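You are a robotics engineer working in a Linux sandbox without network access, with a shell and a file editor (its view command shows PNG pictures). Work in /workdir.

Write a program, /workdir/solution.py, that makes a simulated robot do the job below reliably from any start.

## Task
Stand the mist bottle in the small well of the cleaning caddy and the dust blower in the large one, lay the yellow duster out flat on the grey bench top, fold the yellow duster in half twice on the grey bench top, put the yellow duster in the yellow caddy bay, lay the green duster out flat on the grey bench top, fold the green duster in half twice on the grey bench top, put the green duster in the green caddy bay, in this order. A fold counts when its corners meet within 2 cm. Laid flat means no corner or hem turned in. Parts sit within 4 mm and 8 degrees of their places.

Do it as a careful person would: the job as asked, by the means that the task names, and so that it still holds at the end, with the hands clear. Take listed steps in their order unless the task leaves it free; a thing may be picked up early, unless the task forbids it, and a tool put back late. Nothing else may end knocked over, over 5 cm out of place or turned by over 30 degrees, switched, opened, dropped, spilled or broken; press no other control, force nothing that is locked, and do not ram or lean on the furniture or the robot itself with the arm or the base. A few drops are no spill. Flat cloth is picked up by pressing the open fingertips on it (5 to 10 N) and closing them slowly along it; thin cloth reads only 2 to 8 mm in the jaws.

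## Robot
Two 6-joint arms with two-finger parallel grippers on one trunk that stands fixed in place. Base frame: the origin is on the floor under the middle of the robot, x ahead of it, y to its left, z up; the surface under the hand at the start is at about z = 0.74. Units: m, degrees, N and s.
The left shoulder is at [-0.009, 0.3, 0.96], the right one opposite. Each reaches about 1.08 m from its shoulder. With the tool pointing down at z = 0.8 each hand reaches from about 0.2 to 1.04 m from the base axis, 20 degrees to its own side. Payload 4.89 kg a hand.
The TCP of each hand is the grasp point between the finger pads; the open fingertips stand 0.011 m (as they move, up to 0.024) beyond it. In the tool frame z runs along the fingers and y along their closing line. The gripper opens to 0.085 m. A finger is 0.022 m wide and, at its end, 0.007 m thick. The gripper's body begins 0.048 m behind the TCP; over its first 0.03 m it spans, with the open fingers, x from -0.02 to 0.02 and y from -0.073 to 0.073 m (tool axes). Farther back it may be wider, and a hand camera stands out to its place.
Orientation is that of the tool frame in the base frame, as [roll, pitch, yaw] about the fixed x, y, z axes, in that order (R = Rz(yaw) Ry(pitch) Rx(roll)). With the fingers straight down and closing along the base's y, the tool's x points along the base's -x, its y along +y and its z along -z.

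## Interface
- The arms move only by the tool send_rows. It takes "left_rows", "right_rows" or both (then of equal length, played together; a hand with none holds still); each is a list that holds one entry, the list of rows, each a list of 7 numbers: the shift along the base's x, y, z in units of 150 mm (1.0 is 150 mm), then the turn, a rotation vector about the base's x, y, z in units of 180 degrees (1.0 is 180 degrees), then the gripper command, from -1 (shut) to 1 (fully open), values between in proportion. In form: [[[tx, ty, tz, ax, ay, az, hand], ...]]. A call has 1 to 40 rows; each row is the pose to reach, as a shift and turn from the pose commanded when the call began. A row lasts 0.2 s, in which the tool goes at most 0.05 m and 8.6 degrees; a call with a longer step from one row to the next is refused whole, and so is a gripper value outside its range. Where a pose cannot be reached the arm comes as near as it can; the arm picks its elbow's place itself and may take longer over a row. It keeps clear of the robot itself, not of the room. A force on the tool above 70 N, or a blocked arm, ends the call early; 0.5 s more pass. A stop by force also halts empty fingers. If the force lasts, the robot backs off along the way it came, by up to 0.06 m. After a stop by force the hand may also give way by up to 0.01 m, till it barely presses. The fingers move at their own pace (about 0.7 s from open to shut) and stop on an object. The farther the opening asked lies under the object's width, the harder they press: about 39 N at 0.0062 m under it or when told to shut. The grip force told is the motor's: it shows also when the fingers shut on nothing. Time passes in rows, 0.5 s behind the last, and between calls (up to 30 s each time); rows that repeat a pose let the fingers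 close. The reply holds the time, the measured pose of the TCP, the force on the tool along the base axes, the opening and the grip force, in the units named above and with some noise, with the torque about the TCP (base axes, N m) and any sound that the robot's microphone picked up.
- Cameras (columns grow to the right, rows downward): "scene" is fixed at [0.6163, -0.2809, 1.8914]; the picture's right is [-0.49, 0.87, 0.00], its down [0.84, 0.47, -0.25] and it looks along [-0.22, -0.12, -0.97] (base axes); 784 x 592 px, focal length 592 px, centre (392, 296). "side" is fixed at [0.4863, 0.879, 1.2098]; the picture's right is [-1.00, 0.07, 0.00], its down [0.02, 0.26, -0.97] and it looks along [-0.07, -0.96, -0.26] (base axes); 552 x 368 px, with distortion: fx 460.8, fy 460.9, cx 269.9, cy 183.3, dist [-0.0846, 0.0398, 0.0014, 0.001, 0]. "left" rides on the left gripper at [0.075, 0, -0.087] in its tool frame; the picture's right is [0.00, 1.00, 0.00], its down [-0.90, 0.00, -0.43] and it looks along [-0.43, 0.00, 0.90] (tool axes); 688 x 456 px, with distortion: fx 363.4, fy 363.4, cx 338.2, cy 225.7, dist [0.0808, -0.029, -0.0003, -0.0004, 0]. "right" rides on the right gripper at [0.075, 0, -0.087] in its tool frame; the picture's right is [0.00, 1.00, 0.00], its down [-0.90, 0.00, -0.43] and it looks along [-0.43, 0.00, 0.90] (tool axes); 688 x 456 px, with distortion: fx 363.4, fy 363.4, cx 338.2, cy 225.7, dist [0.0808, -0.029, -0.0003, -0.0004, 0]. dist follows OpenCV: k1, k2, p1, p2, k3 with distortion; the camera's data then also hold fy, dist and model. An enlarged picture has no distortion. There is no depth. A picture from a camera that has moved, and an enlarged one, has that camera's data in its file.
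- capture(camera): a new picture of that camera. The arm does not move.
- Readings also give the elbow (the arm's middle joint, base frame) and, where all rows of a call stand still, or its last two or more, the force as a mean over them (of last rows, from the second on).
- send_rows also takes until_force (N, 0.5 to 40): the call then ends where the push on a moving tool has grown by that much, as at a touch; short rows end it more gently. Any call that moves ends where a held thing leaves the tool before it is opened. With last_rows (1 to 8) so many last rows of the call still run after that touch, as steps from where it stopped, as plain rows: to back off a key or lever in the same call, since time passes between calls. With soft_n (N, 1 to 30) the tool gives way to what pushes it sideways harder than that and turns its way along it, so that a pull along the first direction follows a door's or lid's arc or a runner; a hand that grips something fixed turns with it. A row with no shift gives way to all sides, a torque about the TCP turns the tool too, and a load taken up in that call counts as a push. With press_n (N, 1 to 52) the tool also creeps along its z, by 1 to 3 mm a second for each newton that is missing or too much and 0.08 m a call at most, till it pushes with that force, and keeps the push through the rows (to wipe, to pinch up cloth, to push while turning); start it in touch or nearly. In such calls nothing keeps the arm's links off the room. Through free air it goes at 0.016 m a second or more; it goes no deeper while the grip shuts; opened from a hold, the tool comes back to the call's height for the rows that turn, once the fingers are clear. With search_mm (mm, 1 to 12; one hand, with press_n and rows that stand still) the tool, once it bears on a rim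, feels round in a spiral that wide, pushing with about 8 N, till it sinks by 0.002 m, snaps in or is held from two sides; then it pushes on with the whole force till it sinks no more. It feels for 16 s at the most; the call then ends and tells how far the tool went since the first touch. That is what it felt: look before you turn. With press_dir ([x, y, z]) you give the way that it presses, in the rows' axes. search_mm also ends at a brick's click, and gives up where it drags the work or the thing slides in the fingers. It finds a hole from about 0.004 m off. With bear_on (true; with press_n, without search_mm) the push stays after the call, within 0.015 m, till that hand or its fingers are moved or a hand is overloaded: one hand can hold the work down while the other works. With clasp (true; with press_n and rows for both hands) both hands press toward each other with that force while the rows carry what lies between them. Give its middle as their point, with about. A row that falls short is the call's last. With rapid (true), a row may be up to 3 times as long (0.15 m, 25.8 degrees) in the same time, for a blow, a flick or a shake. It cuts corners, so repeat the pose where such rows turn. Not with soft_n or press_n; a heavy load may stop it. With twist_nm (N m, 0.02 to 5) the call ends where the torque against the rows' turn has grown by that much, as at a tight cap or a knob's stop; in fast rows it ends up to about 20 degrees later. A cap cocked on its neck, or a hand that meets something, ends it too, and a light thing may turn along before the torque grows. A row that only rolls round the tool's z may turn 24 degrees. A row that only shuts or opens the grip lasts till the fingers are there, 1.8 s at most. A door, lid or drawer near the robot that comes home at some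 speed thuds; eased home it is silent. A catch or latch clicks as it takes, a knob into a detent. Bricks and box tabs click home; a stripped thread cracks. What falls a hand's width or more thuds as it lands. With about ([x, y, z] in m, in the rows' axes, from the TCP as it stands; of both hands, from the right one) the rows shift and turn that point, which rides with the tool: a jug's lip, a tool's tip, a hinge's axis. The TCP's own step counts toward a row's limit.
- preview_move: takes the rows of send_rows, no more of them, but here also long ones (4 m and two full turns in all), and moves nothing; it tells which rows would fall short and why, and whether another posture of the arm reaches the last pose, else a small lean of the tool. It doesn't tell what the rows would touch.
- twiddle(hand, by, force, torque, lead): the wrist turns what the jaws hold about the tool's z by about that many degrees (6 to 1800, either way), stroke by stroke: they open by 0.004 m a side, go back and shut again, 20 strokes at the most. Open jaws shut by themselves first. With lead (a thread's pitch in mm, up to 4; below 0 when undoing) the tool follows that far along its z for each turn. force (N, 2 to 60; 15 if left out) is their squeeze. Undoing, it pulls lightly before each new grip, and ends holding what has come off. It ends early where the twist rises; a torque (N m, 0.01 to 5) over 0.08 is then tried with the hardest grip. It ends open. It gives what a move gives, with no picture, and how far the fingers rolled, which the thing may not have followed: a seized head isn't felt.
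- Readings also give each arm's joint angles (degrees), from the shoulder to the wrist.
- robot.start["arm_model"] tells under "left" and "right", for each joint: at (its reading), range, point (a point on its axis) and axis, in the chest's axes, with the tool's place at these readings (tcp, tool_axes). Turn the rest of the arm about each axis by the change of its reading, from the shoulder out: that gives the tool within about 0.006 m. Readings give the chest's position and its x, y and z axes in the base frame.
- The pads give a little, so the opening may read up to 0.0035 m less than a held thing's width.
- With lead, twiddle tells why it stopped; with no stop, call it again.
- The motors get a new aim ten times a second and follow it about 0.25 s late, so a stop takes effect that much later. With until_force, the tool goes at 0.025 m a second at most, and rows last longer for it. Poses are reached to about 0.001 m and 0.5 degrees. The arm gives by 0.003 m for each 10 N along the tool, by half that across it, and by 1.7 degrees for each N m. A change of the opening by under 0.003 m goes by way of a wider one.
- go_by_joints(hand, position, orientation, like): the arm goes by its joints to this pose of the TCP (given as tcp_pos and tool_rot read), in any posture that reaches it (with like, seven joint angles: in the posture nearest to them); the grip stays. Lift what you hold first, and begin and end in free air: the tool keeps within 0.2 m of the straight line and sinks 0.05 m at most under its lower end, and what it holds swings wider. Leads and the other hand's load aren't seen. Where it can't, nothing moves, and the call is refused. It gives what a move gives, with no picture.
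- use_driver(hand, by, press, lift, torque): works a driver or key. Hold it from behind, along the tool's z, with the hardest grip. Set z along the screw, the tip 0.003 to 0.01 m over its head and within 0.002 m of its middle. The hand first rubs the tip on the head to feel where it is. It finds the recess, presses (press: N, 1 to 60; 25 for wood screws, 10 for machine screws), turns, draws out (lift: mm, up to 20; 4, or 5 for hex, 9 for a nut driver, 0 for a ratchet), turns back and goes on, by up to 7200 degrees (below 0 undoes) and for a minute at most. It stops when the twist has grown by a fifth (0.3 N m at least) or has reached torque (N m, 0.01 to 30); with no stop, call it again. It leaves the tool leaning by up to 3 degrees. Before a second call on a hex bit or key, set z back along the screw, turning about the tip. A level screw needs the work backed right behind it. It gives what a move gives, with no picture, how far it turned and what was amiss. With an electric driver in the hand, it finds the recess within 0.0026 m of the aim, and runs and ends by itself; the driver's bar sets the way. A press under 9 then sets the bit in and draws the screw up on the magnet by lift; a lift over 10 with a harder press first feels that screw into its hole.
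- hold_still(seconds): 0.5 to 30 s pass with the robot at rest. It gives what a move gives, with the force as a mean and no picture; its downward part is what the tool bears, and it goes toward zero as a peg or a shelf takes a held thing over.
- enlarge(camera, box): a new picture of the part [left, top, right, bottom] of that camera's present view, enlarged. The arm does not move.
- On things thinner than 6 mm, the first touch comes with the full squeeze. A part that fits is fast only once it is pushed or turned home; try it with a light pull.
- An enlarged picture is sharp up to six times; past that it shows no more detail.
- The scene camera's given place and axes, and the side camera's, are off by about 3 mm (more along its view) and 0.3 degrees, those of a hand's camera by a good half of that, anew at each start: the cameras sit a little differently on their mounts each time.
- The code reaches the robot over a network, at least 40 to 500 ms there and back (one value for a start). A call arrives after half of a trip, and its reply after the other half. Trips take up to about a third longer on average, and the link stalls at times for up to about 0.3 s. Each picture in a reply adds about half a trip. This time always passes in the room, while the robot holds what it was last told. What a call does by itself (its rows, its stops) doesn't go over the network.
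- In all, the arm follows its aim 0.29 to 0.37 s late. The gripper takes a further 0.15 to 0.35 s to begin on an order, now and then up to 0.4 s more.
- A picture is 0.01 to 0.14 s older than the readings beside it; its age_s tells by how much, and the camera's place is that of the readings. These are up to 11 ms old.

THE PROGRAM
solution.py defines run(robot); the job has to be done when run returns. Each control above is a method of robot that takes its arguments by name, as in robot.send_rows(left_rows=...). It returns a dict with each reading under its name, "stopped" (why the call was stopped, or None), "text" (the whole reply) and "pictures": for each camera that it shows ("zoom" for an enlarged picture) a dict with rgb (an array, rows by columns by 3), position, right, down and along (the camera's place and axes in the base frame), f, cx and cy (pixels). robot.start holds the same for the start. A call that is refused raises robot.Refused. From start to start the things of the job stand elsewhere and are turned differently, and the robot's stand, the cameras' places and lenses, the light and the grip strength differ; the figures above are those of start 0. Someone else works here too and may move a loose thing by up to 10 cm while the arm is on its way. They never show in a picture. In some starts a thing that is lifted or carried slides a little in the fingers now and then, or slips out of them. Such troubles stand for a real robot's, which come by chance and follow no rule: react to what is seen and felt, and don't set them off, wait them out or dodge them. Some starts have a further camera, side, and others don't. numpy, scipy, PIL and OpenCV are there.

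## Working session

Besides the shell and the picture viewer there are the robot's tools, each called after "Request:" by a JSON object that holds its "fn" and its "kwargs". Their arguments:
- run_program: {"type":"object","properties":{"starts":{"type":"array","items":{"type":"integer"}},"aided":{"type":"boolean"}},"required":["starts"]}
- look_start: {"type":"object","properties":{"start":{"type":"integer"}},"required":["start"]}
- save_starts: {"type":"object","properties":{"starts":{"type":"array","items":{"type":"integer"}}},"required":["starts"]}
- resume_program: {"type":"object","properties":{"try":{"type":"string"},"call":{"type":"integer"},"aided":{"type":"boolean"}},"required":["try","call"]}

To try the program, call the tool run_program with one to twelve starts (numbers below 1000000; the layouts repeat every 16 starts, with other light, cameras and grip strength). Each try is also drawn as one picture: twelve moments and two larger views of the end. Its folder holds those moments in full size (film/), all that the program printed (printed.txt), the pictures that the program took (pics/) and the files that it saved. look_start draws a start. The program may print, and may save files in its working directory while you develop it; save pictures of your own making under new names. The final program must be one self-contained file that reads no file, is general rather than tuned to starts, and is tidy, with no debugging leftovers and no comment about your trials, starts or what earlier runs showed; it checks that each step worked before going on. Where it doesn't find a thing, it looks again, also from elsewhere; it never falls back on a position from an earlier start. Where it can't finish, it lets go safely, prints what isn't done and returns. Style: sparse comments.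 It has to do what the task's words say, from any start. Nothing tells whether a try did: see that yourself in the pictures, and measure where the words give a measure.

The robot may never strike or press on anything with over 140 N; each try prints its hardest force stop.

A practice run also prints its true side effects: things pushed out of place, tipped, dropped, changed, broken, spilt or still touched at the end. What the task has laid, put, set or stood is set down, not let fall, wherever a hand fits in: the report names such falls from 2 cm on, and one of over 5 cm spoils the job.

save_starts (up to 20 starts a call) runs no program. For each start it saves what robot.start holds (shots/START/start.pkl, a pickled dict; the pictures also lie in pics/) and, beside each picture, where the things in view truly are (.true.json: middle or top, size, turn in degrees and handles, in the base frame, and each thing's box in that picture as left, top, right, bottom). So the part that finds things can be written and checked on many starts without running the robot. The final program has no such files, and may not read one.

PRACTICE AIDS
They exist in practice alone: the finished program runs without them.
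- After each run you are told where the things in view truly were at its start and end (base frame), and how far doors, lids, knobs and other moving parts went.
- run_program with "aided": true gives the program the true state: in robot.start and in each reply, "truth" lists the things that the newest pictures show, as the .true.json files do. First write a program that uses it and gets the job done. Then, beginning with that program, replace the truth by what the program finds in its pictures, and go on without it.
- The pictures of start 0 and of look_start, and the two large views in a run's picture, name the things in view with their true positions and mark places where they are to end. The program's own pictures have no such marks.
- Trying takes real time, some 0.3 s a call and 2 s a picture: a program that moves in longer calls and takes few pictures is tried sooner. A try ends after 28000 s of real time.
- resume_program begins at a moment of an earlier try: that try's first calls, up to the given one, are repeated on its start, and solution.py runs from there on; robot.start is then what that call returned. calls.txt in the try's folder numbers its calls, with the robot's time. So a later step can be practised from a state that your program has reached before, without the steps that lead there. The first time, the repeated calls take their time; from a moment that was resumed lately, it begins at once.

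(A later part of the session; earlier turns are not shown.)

```bash
cd /workdir; ls; wc -l dev/*.py; cp dev/cloth.py dev/cloth_028.py; cat dev/cloth.py
```

```text
dev
pics
runs
shots
solution.py
start0
   281 dev/base.py
   691 dev/cloth.py
   540 dev/cloth_015.py
   626 dev/cloth_018.py
   672 dev/cloth_020.py
   679 dev/cloth_024.py
   726 dev/cloth_025.py
   370 dev/cloth_old.py
    15 dev/corn.py
    46 dev/corner_t.py
    83 dev/dbg.py
    70 dev/fake.py
   180 dev/hands.py
   172 dev/hands_023.py
    34 dev/job.py
   471 dev/lib.py
   392 dev/lib_015.py
   401 dev/lib_018.py
   408 dev/lib_020.py
   448 dev/lib_022.py
   460 dev/lib_023.py
    33 dev/mkset.py
    17 dev/montage.py
    13 dev/ol_t.py
    13 dev/pick.py
    12 dev/plan_t.py
    17 dev/pol_t.py
   243 dev/seat.py
   205 dev/seat_023.py
    21 dev/seq.py
    14 dev/sharp_t.py
    12 dev/show.py
   251 dev/sight.py
   237 dev/sight_022.py
   249 dev/sight_023.py
     6 dev/stereo_t.py
    29 dev/story.py
    14 dev/top.py
  9151 total
from hands import *  #D
SIZE = 0.29
KEEN = 53
SKEW = way(-71)
LIGHT = (0.038, 3)
P = dict(opening=0.042, inset=0.018, bias=0.004, pace=0.006, force=9, limit=1e9, gap=0.02)  #D

Spot = namedtuple('Spot', 'middle inner cost shift slant', defaults=(0.0, 1, np.zeros(3)))
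Stance = namedtuple('Stance', 'cost middle inner shift yaw lean R balls')


def quadrilateral(xy):
    """The four outermost points, anticlockwise from the far left."""
    hull = cv2.convexHull(xy[:, :2].astype(np.float32))[:, 0].astype(float)
    pick = [int(np.argmax(hull @ way(45 + 90 * k)[:2])) for k in range(4)]
    for k in list(range(4)) * 3:
        d = hull[pick[(k + 1) % 4]] - hull[pick[k - 1]]
        pick[k] = int(np.argmax(hull @ vec(d[1], -d[0])))
    return np.c_[hull[pick], np.zeros(4)]


def squared(xy):
    """Where the lines along the four sides of an outline meet, anticlockwise from the far left."""
    quad, lines = quadrilateral(xy), []
    for a, b in zip(quad, np.roll(quad, -1, 0)):
        u = unit(b - a)
        s, off = (xy - a) @ u / max(norm(b - a), 1e-6), (xy - a) @ cross(UP, u)
        side = xy[(np.abs(s - 0.5) < 0.38) & (np.abs(off) < 0.035), :2].astype(np.float32)
        if len(side) < 10:
            return quad
        dx, dy, x, y = cv2.fitLine(side, cv2.DIST_L1, 0, 1e-5, 1e-3).ravel()
        lines.append(cross(vec(x, y, 1), vec(x + dx, y + dy, 1)))
    meet = np.array([cross(lines[k - 1], lines[k]) for k in range(4)])
    meet = meet * XY / np.where(np.abs(meet[:, 2:]) > 1e-6, meet[:, 2:], 1e-6)
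    return np.where(np.linalg.norm(meet - quad, axis=1, keepdims=True) < 0.05, meet, quad)


class Duster(Outline):
    def __init__(self, relief):
        super().__init__(relief)
        self.share = cv2.contourArea(self.xy[:, :2].astype(np.float32)) / SIZE ** 2
        self.middle = (self.xy.min(0) + self.xy.max(0)) / 2
        inner = cv2.erode(relief.mask.astype(np.uint8), disc(5)) > 0
        self.top = cv2.medianBlur(np.clip(relief.height * inner * 2000, 0, 255).astype(np.uint8), 25).max() / 2000
        self.corners = {int(i): self.corner(i) for i in self.peaks(35)}
        self.quad = squared(self.xy)
        self.sides = np.linalg.norm(np.roll(self.quad, -1, 0) - self.quad, axis=1)
        self.tips = np.array([self.xy[np.argmin(np.linalg.norm(self.xy - p, axis=1))] for p in self.quad])
        self.blunt = np.linalg.norm(self.tips - self.quad, axis=1)
        self.keen = np.array([self.keenness[np.linalg.norm(self.xy - p, axis=1) < 0.025].max() for p in self.tips])
        self.turned = self.blunt * (self.keen < KEEN)
        quad = self.quad[:, :2].astype(np.float32)
        self.wavy = max(abs(cv2.pointPolygonTest(quad, tuple(map(float, p[:2])), True)) for p in self.xy)
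        spokes = [turn(UP, -90 * k) @ (p - self.quad.mean(0)) for k, p in enumerate(self.quad)]
        self.square = self.quad.mean(0) + [turn(UP, 90 * k) @ unit(sum(spokes)) * SIZE / 2 ** 0.5 for k in range(4)]

    def slack(self, i, j):
        """How much nearer two corners lie than those of a flat duster."""
        return norm(self.square[i] - self.square[j]) - norm(self.tips[i] - self.tips[j])

    def flat(self, leeway):
        return (self.share > 0.955 - 0.025 * leeway and self.sides.min() > SIZE - 0.011 - 0.01 * leeway and self.top < 0.018
                and self.wavy < 0.009 + 0.01 * leeway ** 2 and self.blunt.max() < 0.012 + 0.016 * leeway ** 2
                and self.turned.max() < 0.011 + 0.012 * leeway ** 4)

    def measured(self, spine):
        """How far each point of the rim lies along, and in from, the side that faces this way."""
        k = self.facing(spine)
        along = unit(self.quad[(k + 1) % 4] - self.quad[k])
        return (self.xy - self.quad[k]) @ along, (self.xy - self.quad[k]) @ cross(UP, along)

    def strip_gap(self):
        """How far apart the corners lie after one fold: what one layer is too long, the other is too short."""
        s, d = self.measured(SKEW)
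        ends = [d[s < s.min() + 0.04].max(), d[s > s.max() - 0.04].max()]
        if min(ends) < 0.125 or np.ptp(s) < SIZE - 0.025 or self.share < 0.43 or self.top > 0.03:
            return 1.0
        return float(np.hypot(max(0, 2 * max(ends) + 0.004 - SIZE), max(0, np.ptp(s[d > 0.11]) - SIZE)))

    def stack_gap(self):
        """The same after two folds."""
        s, d = self.measured(way(180))
        if d.max() < 0.12 or self.share < 0.205 or self.top > 0.05:
            return 1.0
        return float(np.hypot(max(0, 2 * d.max() + 0.006 - SIZE), max(0, 1.3 * (np.ptp(s[d > 0.7 * d.max()]) + 0.002 - SIZE / 2))))

    def hems(self, i):
        runs = [self.xy[self.part(i + 3 * s, 14, s)] for s in (1, -1)]
        return runs, [unit(p[-4:].mean(0) - p[:4].mean(0)) for p in runs]

    def corner(self, i):
        """How much a point of the rim looks like a corner of the cloth: square, thin, with straight hems."""
        runs, ways = self.hems(i)
        angle = np.degrees(np.arccos(np.clip(ways[0] @ ways[1], -1, 1)))
        wobble = max(np.abs((p - p.mean(0)) @ cross(UP, w)).max() for p, w in zip(runs, ways))
        thin = sorted(np.percentile(self.thick[self.part(i, 22, s)], 20) for s in (1, -1))
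        return float(ramp(abs(angle - 86), 48, 12) * (0.7 + 0.3 * ramp(wobble, 0.005, 0.002))
                     * (0.2 + 0.45 * ramp(thin[0], 0.012, 0.006) + 0.35 * ramp(thin[1], 0.016, 0.006)))

    def apart(self, i, j):
        return min((i - j) % self.n, (j - i) % self.n) * self.STEP

    def holds(self):
        """Points of the rim worth taking hold of: its corners, and where a hem runs out of sight."""
        found = dict(self.corners)
        thin = ndimage.minimum_filter1d(self.thick < 0.007, 21, mode='wrap')
        for i in np.flatnonzero(thin & ~(np.roll(thin, 1) & np.roll(thin, -1))):
            if all(self.apart(i, j) > 0.05 for j in found):
                found[int(i)] = 0.0
        return found

    def pairs(self, widest):
        """(promise, i, j) for holding up the rim from point i to point j; best are two neighbouring corners."""
        holds, found = self.holds(), []
        for i, j in itertools.permutations(holds, 2):
            part, d = self.part(i, (j - i) % self.n), norm(self.xy[i] - self.xy[j])
            if not 0.09 < d < widest or len(part) > self.n / 2:
                continue
            between = max([q for k, q in holds.items() if k in part[15:-15]], default=0)
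            hem = np.mean(ramp(self.thick[part], 0.011, 0.006)) * ramp(d / len(part) / self.STEP, 0.75, 0.93)
            wide = (min(d, SIZE) - 4 * max(0, d - SIZE - 0.008)) / SIZE
            beyond = max(0, cv2.contourArea(self.xy[part, :2].astype(np.float32), True)) / SIZE ** 2
            sure = 0.7 * holds[i] * holds[j] + 0.2 * (holds[i] + holds[j]) - 0.4 * between - 1.5 * beyond
            found.append((sure + wide * (0.7 + 0.6 * hem), i, j))
        return sorted(found, reverse=True)

    def spots(self, i, opening):
        """Ways to pinch the rim at point i."""
        _, ways = self.hems(i)
        d = unit(cross(UP, ways[0] - ways[1]))
        sharp = float(ramp(ways[0] @ ways[1], -0.9, -0.3))
        found = []
        for angle, deeper in itertools.product((0, -40, 40), (0, 0.018, 0.036) if self.share < 0.7 else (0,)):
            u = turn(UP, angle) @ d
            middle = self.xy[i] + d * (0.016 - 0.007 * (1 - sharp) + deeper) + u * opening / 2
            under = np.array([[middle + u * s + cross(UP, u) * t for s in np.linspace(-0.55, 0.65, 30) * opening]
                              for t in (-0.006, 0.006)])
            off = 1 - self.relief.covers(under).mean()
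            hem = ramp(self.relief.seen(self.relief.lines, self.relief.behind(under)).max(1).min(), 0.025, 0.05)
            found.append(Spot(middle, u, abs(angle) / 100 + 2 * off + 20 * max(0, self.relief.at(under).max() - 0.007)
                              + 20 * deeper + 1.2 * hem * (1 - self.corners.get(i, 0))))
        return sorted(found, key=lambda spot: spot.cost)[:4]

    def run(self, a, b):
        """Points from a to b and the length of cloth up to each."""
        line = np.linspace(a, b, 100)
        line[:, 2] = ndimage.gaussian_filter1d(self.relief.at(line), 1.5)
        return line * XY, np.r_[0, np.cumsum(np.linalg.norm(np.diff(line, axis=0), axis=1))]

    def facing(self, d):
        """The side whose outside looks most nearly along d."""
        return int(np.argmax([cross(unit(self.quad[(k + 1) % 4] - self.quad[k]), UP) @ d for k in range(4)]))

    def halfway(self, k, inset):
        """The middle of side k by length of cloth, this far inside the rim."""
        a, b = self.quad[k % 4], self.quad[(k + 1) % 4]
        along = unit(b - a)
        inward = cross(UP, along)
        line, s = self.run(a + along * 0.004 + inward * 0.02, b - along * 0.004 + inward * 0.02)
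        p = line[np.searchsorted(s, s[-1] / 2)] - inward * 0.02
        rim = self.xy[np.abs((self.xy - p) @ along) < 0.012]
        rim = rim[np.linalg.norm(rim - p, axis=1) < 0.05]
        return p + inward * (inset + (np.median((rim - p) @ inward) if len(rim) else 0))


class Pinching(Lookout):
    """The pinches that work cloth."""

    def stances(self, hand, spots, opening, z=FELT):
        """The ways for a hand to stand on any of these spots with both fingertips, cheapest first."""
        found = []
        for p, d, cost, shift, slant in spots:
            for yaw, lean in itertools.product((heading(d) - 90, heading(d) + 90), range(-40, 41, 8)):
                R = down(yaw, lean)
                t, end = touching(p, R, opening, z), touching(p + d * shift * opening / 2, R, 0, z)
                (span, roll), (last, _) = stretch(hand, t + UP * 0.03, R), stretch(hand, end, R)
                if max(span, last) > 0.808 or not -150 < roll < 160 or R[:, 2] @ slant < slant @ slant:
                    continue
                if P.get('outward') and hand == 'left' and R[1, 0] < 0: continue  #D
                balls = np.vstack([body(hand, t, R, opening), gripper(end, R)])
                if self.room.gap(balls) > 0.002:
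                    found.append(Stance(cost + abs(lean) / 60 + abs(wrap(yaw)) / 200, p, d, shift, yaw, lean, R, balls))
        return sorted(found, key=lambda s: s.cost)

    def plans(self, spots, opening, z=FELT):
        """(cost, stance of each hand) for one or two lists of spots, cheapest first."""
        found = []
        for hands in itertools.permutations(SIDE, len(spots)):
            for both in itertools.product(*[self.stances(h, s, opening, z) for h, s in zip(hands, spots)]):
                found.append((sum(s.cost for s in both), dict(zip(hands, both))))
        return (p for p in sorted(found, key=lambda p: p[0]) if len(spots) == 1 or gap(*[s.balls for s in p[1].values()]) > 0.012)

    def above(self, plan, opening, z=FELT):
        goals = {h: self.rest(h) for h in SIDE}
        for h, s in plan.items():
            t = touching(s.middle, s.R, opening, z)
            goals[h] = [(t + UP * 0.04, reaching(h, t + UP * 0.04, s.R, 0.812), jaw(opening)), (t - s.R[:, 2] * 0.005, s.R)]
        return goals

    def press(self, hands, force, **options):
        for _ in range(3):
            self.a.play({h: [self.a.pose(h)] * 3 for h in hands}, press_n=force, **options)
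            if min(self.a.force(h)[2] for h in hands) > 0.4 * force:
                break

    def pinch(self, plan, opening, z=FELT, force=6, alone=True):
        """Pinch up a pleat; with shift the inner finger stays where it is."""
        a = self.a
        self.travel({h: goal for h, goal in self.above(plan, opening, z).items() if alone or h in plan})
        self.press(plan, force)
        for h in plan: log('pressed', state(a, h))  #D
        pace = P['pace'] if P.get('trial') else 0.006  #D
        closing = np.linspace(0, 1, 2 + int(opening / (pace or 0.006)))[1:]
        # Rows that only shut the grip wait for the fingers, and meanwhile a lower layer creeps out; so each shifts a little.
        waver = 0.0006 * (np.arange(len(closing), 0, -1) % 2 * 2 - 1) * bool(pace)
        a.play({h: [(a.pos(h) + s.inner * (opening / 2 * f if s.shift else w), a.rot(h), jaw(opening * (1 - f)))
                    for f, w in zip(closing, waver)] for h, s in plan.items()}, press_n=force)
        weak = [h for h in plan if a.now[h + '_finger_force'] < 22]
        if weak:
            a.play({h: [(a.pos(h), a.rot(h), g) for g in (jaw(max(0.0032, a.width(h) + 0.0005)), SHUT)] for h in weak})
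        for h in plan: log('pinched', state(a, h))  #D
        self.check(plan)

    def unpinch(self, inner, opening, more=0.0):
        """Press the pleat's foot on the bench and draw it out flat with the outer finger."""
        a = self.a
        self.press(inner, 4)
        for h in inner: log('landed', state(a, h))  #D
        a.play({h: [(a.pos(h) - d * (opening / 2 + more) * f - a.rot(h)[:, 2] * (tip(opening * f) - tip(0)), a.rot(h), jaw(opening * f))
                    for f in np.linspace(0, 1, 8)[1:]] for h, d in inner.items()}, press_n=4)
        for h in inner: log('unpinched', state(a, h))  #D

    def holding(self, hand):
        return self.a.grip[hand] == SHUT and self.a.width(hand) > 0.00025

    def check(self, hands, stopped=None):
        if stopped or not all(map(self.holding, hands)):
            raise Mishap(stopped or 'the cloth is not in the fingers')

    def carry(self, *steps, **options):
        self.check(steps[0], self.a.move({h: [s[h] for s in steps] for h in steps[0]}, **options))

    def tips(self, hand):
        return self.a.pos(hand) + self.a.rot(hand)[:, 2] * tip(0)

    @staticmethod
    def held(hand, q, R):
        """A pose like R that puts the shut fingertips at q."""
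        for _ in range(2):
            R = reaching(hand, q - R[:, 2] * tip(0), R, 0.808)
        return q - R[:, 2] * tip(0), R, SHUT

    def level(self, hand, q, yaw, lean):
        """A pose with both shut fingertips level on q, leaning as nearly as asked as the arm can."""
        for other in sorted(range(-36, 37, 4), key=lambda x: abs(x - lean)):
            R = down(yaw, other)
            if stretch(hand, touching(q, R, 0, q[2]), R)[0] < 0.803:
< truncated lines 304-488 >
...ice[0])  #D
            self.pinch(choice[0], opening, force=force)
            return self.spread(*choice, opening, flip)
        holds = v.holds()
        for i in sorted(holds, key=lambda i: -holds[i] - 3 * norm(v.xy[i] - v.middle) - 0.3 * self.chance.random()):
            for _, plan in itertools.islice(self.plans([v.spots(i, opening)], opening), 6):
                (hand, stance), = plan.items()
                if self.route(self.above(plan, opening))[0] > 0:
                    self.mark(v, 'trail', plan)  #D
                    self.pinch(plan, opening, force=force)
                    self.trail(hand, opening, -np.sign(stance.R[:, 1] @ stance.inner))
                    return 0.0
        raise Mishap('no hold within reach')

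    def stroke(self, v, places, slides, force):
        """Press shut fingertips on one or two places and slide them, or hold fast with no slide; tell whether the arms could."""
        a = self.a
        spots = [[Spot(p, way(heading(u) + x), 0.1 * (x != 0)) for x in (0, 45, -45, 90)] for p, u in zip(places, slides)]
        for _, plan in itertools.islice(self.plans(spots, 0.0), 20):
            above = self.above(plan, 0.0)
            slide = {h: slides[int(norm(s.middle - places[0]) > 1e-6)] for h, s in plan.items()}
            start = {h: (*above[h][-1][:2], SHUT) for h in SIDE}
            if self.clearance({h: [(start[h][0] + slide[h] - UP * 0.005,)] for h in plan}, start) > 0 and self.route(above)[0] > 0:
                self.mark(v, 'stroke', plan)  #D
                self.travel(above)
                moving = [h for h in plan if slide[h].any()]
                for h in set(plan) - set(moving):
                    self.press([h], 3 * force, press_dir=[0, 0, -1], bear_on=True)
                self.press(moving, force, press_dir=[0, 0, -1])
                a.move({h: [(a.pos(h) + slide[h],)] for h in moving}, speed=0.025, press_n=force, press_dir=[0, 0, -1])
                log('drawn' if len(moving) == 2 else 'brush' if len(plan) == 2 else 'bare', slides, *[state(a, h) for h in plan])  #D
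                a.move({h: [(a.pos(h) + UP * 0.025,)] for h in plan})
                return True
        log('cannot draw')  #D
        return False

    def draw_out(self, v, pair):
        """Slide two corners to where those of a flat duster would lie."""
        ends = np.array([v.tips[k] + unit(v.square.mean(0) - v.square[k]) * (0.016 if v.keen[k] > KEEN else 0.035) for k in pair])
        apart = unit(ends[1] - ends[0])
        slides = v.square[pair,] - v.tips[pair,]
        slides += np.outer((-0.5, 0.5), apart) * (v.slack(*pair) + 0.006) - np.outer(slides @ apart, apart)
        x = (v.tips[pair,] + slides)[:, 0]
        slides[:, 0] += max(0, self.near + 0.02 - x.min()) - max(0, x.max() - self.wall + 0.03)
        return self.stroke(v, ends, slides, 4)

    def smooth(self, v):
        for first in sorted(itertools.combinations(range(4), 2), key=lambda pair: -v.slack(*pair))[:3]:
            if self.draw_out(v, first):
                rest = tuple(k for k in range(4) if k not in first)
                if v.slack(*rest) > 0.012:
                    self.draw_out(v, rest)
                return True
        return False

    def brush(self, v, k, angles):
        """Hold the duster's middle and brush outward over corner k, which opens it if it is turned up."""
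        depth, out = np.clip(v.blunt[k], 0.008, 0.04), unit(v.square[k] - v.square.mean(0))
        for angle in angles:
            u = turn(UP, angle * np.sign(out[0] * out[1])) @ out
            start = v.tips[k] - out * depth - u * 0.018
            if self.stroke(v, [start, start - u * 0.15], [u * (2 * depth + 0.032), 0 * u], 5):
                return True
        return False

    def flatten(self, colour, folded, tries=60):
        """Work the duster till it lies flat; give the look that shows it so."""
        strokes, brushed, rounds, idle, mishaps, best, width, smoothed = 0, 0, 0, 0, 0, 0.0, 0.0, []
        for _ in range(tries):
            if time.time() - T0 > P['limit']: raise TimeoutError  #D
            try:
                if self.astray:
                    self.fetch(colour, *(LIGHT if folded and not mishaps else (0.045, 7)))
                    folded = False
                v = self.look(colour)
                if v.flat(np.clip(rounds / 16 - 0.1, 0, 1)):
                    return v
                flip = False
                if v.share > 0.8 and v.sides.min() > SIZE - 0.075:
                    strokes, rounds, k = strokes + 1, rounds + 1, int(np.argmax(v.turned))
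                    if v.turned[k] > 0.011 and (strokes > 1 or v.share > 0.94):
                        brushed += 1
                        flip = brushed > 2
                        if not flip and self.brush(v, k, (0, 20, 35) if brushed == 1 else (35, -20, 0)):
                            continue
                    smoothed = smoothed * (strokes > 1) + [v.share]
                    if not flip and strokes <= 6 and np.sum(np.diff(smoothed) < 0.01) < 2 and self.smooth(v):
                        continue
                diagonal = width > 0.25 and v.share < 0.6
                idle = 0 if v.share > best + 0.05 else idle + (not diagonal or idle == 0)
                strokes, brushed, best = 0, 0, max(best, v.share)
                stuck = idle > (1 if v.share < 0.6 else 3) and v.share < 0.8 or folded and v.share < 0.3
                widest = 0.8 * np.ptp(v.xy[:, 1]) if diagonal else 0.315 if v.share > 0.38 else 1.0
                if flip: log('FLIP')  #D
                light = (v.share < 0.3 or v.share < 0.52 and (folded or idle > 0)) and not mishaps
                if light: log('LIGHT')  #D
                width, mishaps = self.shake_out(v, 0 if stuck else widest, flip, *(LIGHT if light else (0.05, 6))), 0
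                folded = False
                if flip or not width:
                    best, idle = 0.0, 0
            except Mishap as e:  #D
                log('MISHAP', e, state(self.a, 'left'), state(self.a, 'right'))  #D
            #F except Mishap:
                self.let_go()
                mishaps += 1
                self.astray |= mishaps % 3 == 0
        return None

    def let_go(self):
        """Set down on the strip whatever cloth the hands still hold."""
        a = self.a
        raised = [h for h in SIDE if self.holding(h) and self.tips(h)[2] > TOP + 0.06]
        if len(raised) == 1:
            a.move(self.route({OTHER[raised[0]]: self.rest(OTHER[raised[0]])})[1])
            try:
                return self.trail(raised[0], 0.04, SIDE[raised[0]])
            except Mishap:
                pass
        a.move({h: [self.held(h, at(self.tips(h), min(self.tips(h)[2], TOP + 0.03)), a.rot(h)) if self.holding(h) else (),
                    (None, None, max(a.grip[h], jaw(0.03)))] for h in SIDE})

    def laying(self, plan, spin, spine, ahead, length, tilt, drag, z=TOP):
        """The steps that lift a pinched fold, turn it by spin, and lay it down with its spine leading."""
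        middle = sum(s.middle for s in plan.values()) / len(plan)
        hung = at(spine - ahead * (length + 0.02 + drag), z + length + 0.03)
        steps = [(at(middle, hung[2]), 0, 0), ((at(middle, hung[2]) + hung) / 2, 0.5, 0), (hung, 1, 0),
                 (at(spine - ahead * (length + 0.01 + 0.4 * drag), z + length - 0.005 - drag / 8), 1, 0.2),
                 (at(spine - ahead * 0.025, z + 0.03), 1, 0.8), (at(spine, z + 0.012), 1, 1)]
        return [{h: self.held(h, p + turn(UP, spin * f) @ (s.middle - middle), turn(cross(UP, ahead), tilt * g) @ turn(UP, spin * f) @ s.R)
                 for h, s in plan.items()} for p, f, g in steps]

    def lay(self, plan, course):
        """Lift what is pinched, draw its ridge taut, lay it down and slip the fingers off it."""
        a = self.a
        self.carry(course(plan)[0], speed=0.1)
        if len(plan) == 2:
            apart = unit((self.tips('left') - self.tips('right')) * XY)
            before = norm(self.tips('left') - self.tips('right'))  #D
            a.move({h: [(a.pos(h) + apart * SIDE[h] * 0.012,)] for h in plan}, speed=0.008, until_force=1.5)
            log('tauten', norm(self.tips('left') - self.tips('right')) - before, (a.force('right') - a.force('left')) @ apart / 2)  #D
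        steps = course({h: s._replace(middle=self.tips(h) * XY) for h, s in plan.items()})
        for h in plan: log('hung', state(a, h))  #D
        self.carry(*steps[1:3], speed=0.12, hold=2)
        self.carry(*steps[3:], speed=0.1)
        for h in plan: log('laid', state(a, h))  #D
        a.move({h: [(a.pos(h) + UP * 0.012 * abs(a.rot(h)[2, 1]), None, jaw(0.028))] for h in plan}, speed=0.1)
        a.move({h: [(a.pos(h) - a.rot(h)[:, 2] * 0.04 + UP * 0.01,)] for h in plan}, speed=0.1)

    def folding(self, spots, across, spine, ahead, tilt, drag, opening):
        """How to pinch both ends of a line over the cloth and lay it down as the spine, what lay across now underneath."""
        spin, options = wrap(heading(ahead) - heading(across)), []
        for (cost, plan), part in itertools.product(itertools.islice(self.plans([[s] for s in spots], opening), 40), (1, 0.6, 0.2)):
            course = functools.partial(self.laying, spin=spin, spine=spine, ahead=ahead, length=SIZE / 2 - opening / 2, tilt=tilt * part, drag=drag)
            steps = course(plan)
            bent = max(degrees(step[h][1] @ (turn(UP, spin * f) @ s.R).T) for step, f in zip(steps, (0, 0.5, 1)) for h, s in plan.items())
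            if all(-160 < stretch(h, *step[h][:2])[1] < 168 for step in steps for h in plan):
                options.append((cost + bent / 15 - part, plan, course, steps))
        for _, plan, course, steps in sorted(options, key=lambda option: option[0]):
            if self.clearance({h: [s[h] for s in steps] for h in plan}, steps[0]) > 0 and self.route(self.above(plan, opening))[0] > 0:
                log('tilt', course.keywords['tilt'], _, {h: (s.yaw, s.lean) for h, s in plan.items()}, [round(degrees(s[h][1] @ plan[h].R.T)) for h in plan for s in steps[2::3]])  #D
                return plan, course
        raise Mishap('the fold is out of reach')

    def first_fold(self, v, opening=0.04):
        """Fold the duster into a slanting strip, which both arms can reach."""
        k = v.facing(way(0))
        ends = [v.halfway(k + j, 0.014) for j in (1, 3)]
        across = unit(cross(ends[0] - ends[1], UP))
        plan, course = self.folding([Spot(p - across * 0.002, across, 0, 0) for p in ends], across,
                                    vec(self.near + 0.17, self.mid, 0) + SKEW * 0.07, SKEW, 20, 0.07, opening)
        self.mark(v, 'fold', plan); log('FOLD', 1)  #D
        self.pinch(plan, opening, force=9)
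        self.lay(plan, course)

    def second_fold(self, v, opening=0.042):
        """Fold the strip across, its spine toward the robot."""
        opening = P['opening']  #D
        k = v.facing(SKEW)
        spine, hems = v.halfway(k, 0.013), v.halfway(k + 2, P['inset'])
        u = unit(spine - hems)
        across = cross(u, UP)
        spots = [Spot(p - across * P['bias'], across, 0, 0, slant) for p, slant in ((spine, -u * 0.13), (hems, u * 0.01))]
        plan, course = self.folding(spots, across, vec(self.near + 0.075, self.mid, 0), way(180), 25, 0.05, opening)
        self.mark(v, 'fold', plan); log('FOLD', 2, P['opening'], P['inset'], P['force'], P['pace'])  #D
        self.pinch(plan, opening, force=P['force'])
        log('CATCH', self.a.width('left'), self.a.width('right'))  #D
        if P.get('hook') and P['hook'](plan): return  #D
        self.lay(plan, course)

    def stow(self, colour, v, opening=0.065):
        """Take the folded duster by its spine and lay it in its bay."""
        k, z = v.facing(way(180)), FELT + 0.006
        inner, ahead = cross(UP, unit(v.quad[(k + 1) % 4] - v.quad[k])), -self.caddy.R[:, 0]
        course = functools.partial(self.laying, spin=wrap(heading(-ahead) - heading(inner)), spine=self.bay(colour) + ahead * 0.042,
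                                   ahead=ahead, length=0.11, tilt=0, drag=0, z=TOP + 0.01)
        for _, plan in self.plans([[Spot(v.halfway(k, inset), inner, 20 * inset) for inset in (0.02, 0.028)]], opening, z):
            (hand, _), = plan.items()
            steps = course(plan)
            if (self.clearance({hand: [step[hand] for step in steps]}, {OTHER[hand]: self.rest(OTHER[hand])[0], **steps[0]}) > 0
                    and self.route(self.above(plan, opening, z))[0] > 0):
                self.mark(v, 'stow', plan); log('STOW', {h: (s.yaw, s.lean) for h, s in plan.items()})  #D
                self.pinch(plan, opening, z, force=9)
                self.lay({hand: plan[hand]._replace(middle=self.tips(hand) * XY)}, course)
                self.astray = True
                return
        raise Mishap('no hold within reach')

    def stowed(self, colour, limit):
        """Whether the duster lies folded within its bay."""
        self.watch_caddy()
        middle = self.bay(colour)
        v = self.survey(colour, middle[:2] - 0.13, middle[:2] + 0.13)
        beyond = np.abs((v.relief.grid.points(FLOOR) - middle) @ self.caddy.R).max(2) > BAY[0] / 2
        spilt = (v.relief.patches & beyond).sum() * v.relief.grid.res ** 2
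        log('INBAY', v.stack_gap(), spilt, (v.middle - middle)[:2])  #D
        return v.stack_gap() < limit and spilt < 0.0004

    def fold_and_stow(self, colour, v, limit):
        """Take a flat duster through the steps, each only if the look before it shows the last one done."""
        for step, ready in ((self.first_fold, lambda v: v.flat(1)), (self.second_fold, lambda v: v.strip_gap() < limit),
                            (functools.partial(self.stow, colour), lambda v: v.stack_gap() < limit)):
            for tries_left in (2, 1, 0):
                seen, v = v or self.look(colour), None
                if not ready(seen):
                    log('REDO', seen.strip_gap(), seen.stack_gap())  #D
                    return False
                try:
                    step(seen)
                    break
                except Mishap as e:  #D
                    log('MISHAP', e, state(self.a, 'left'), state(self.a, 'right'))  #D
                #F except Mishap:
                    self.let_go()
                    if not tries_left:
                        return False
        return self.stowed(colour, limit)

    def launder(self, colour, tries=8):
        """Tell whether the duster could be laid flat, folded twice and put in its bay."""
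        self.astray = True
        for n in range(tries):
            v = self.flatten(colour, n > 0)
            try:
                if v and self.fold_and_stow(colour, v, P['gap'] + 0.001 * n):
                    return True
            except Mishap as e:  #D
                log('MISHAP', e, state(self.a, 'left'), state(self.a, 'right'))  #D
            #F except Mishap:
                self.let_go()
        return False
```

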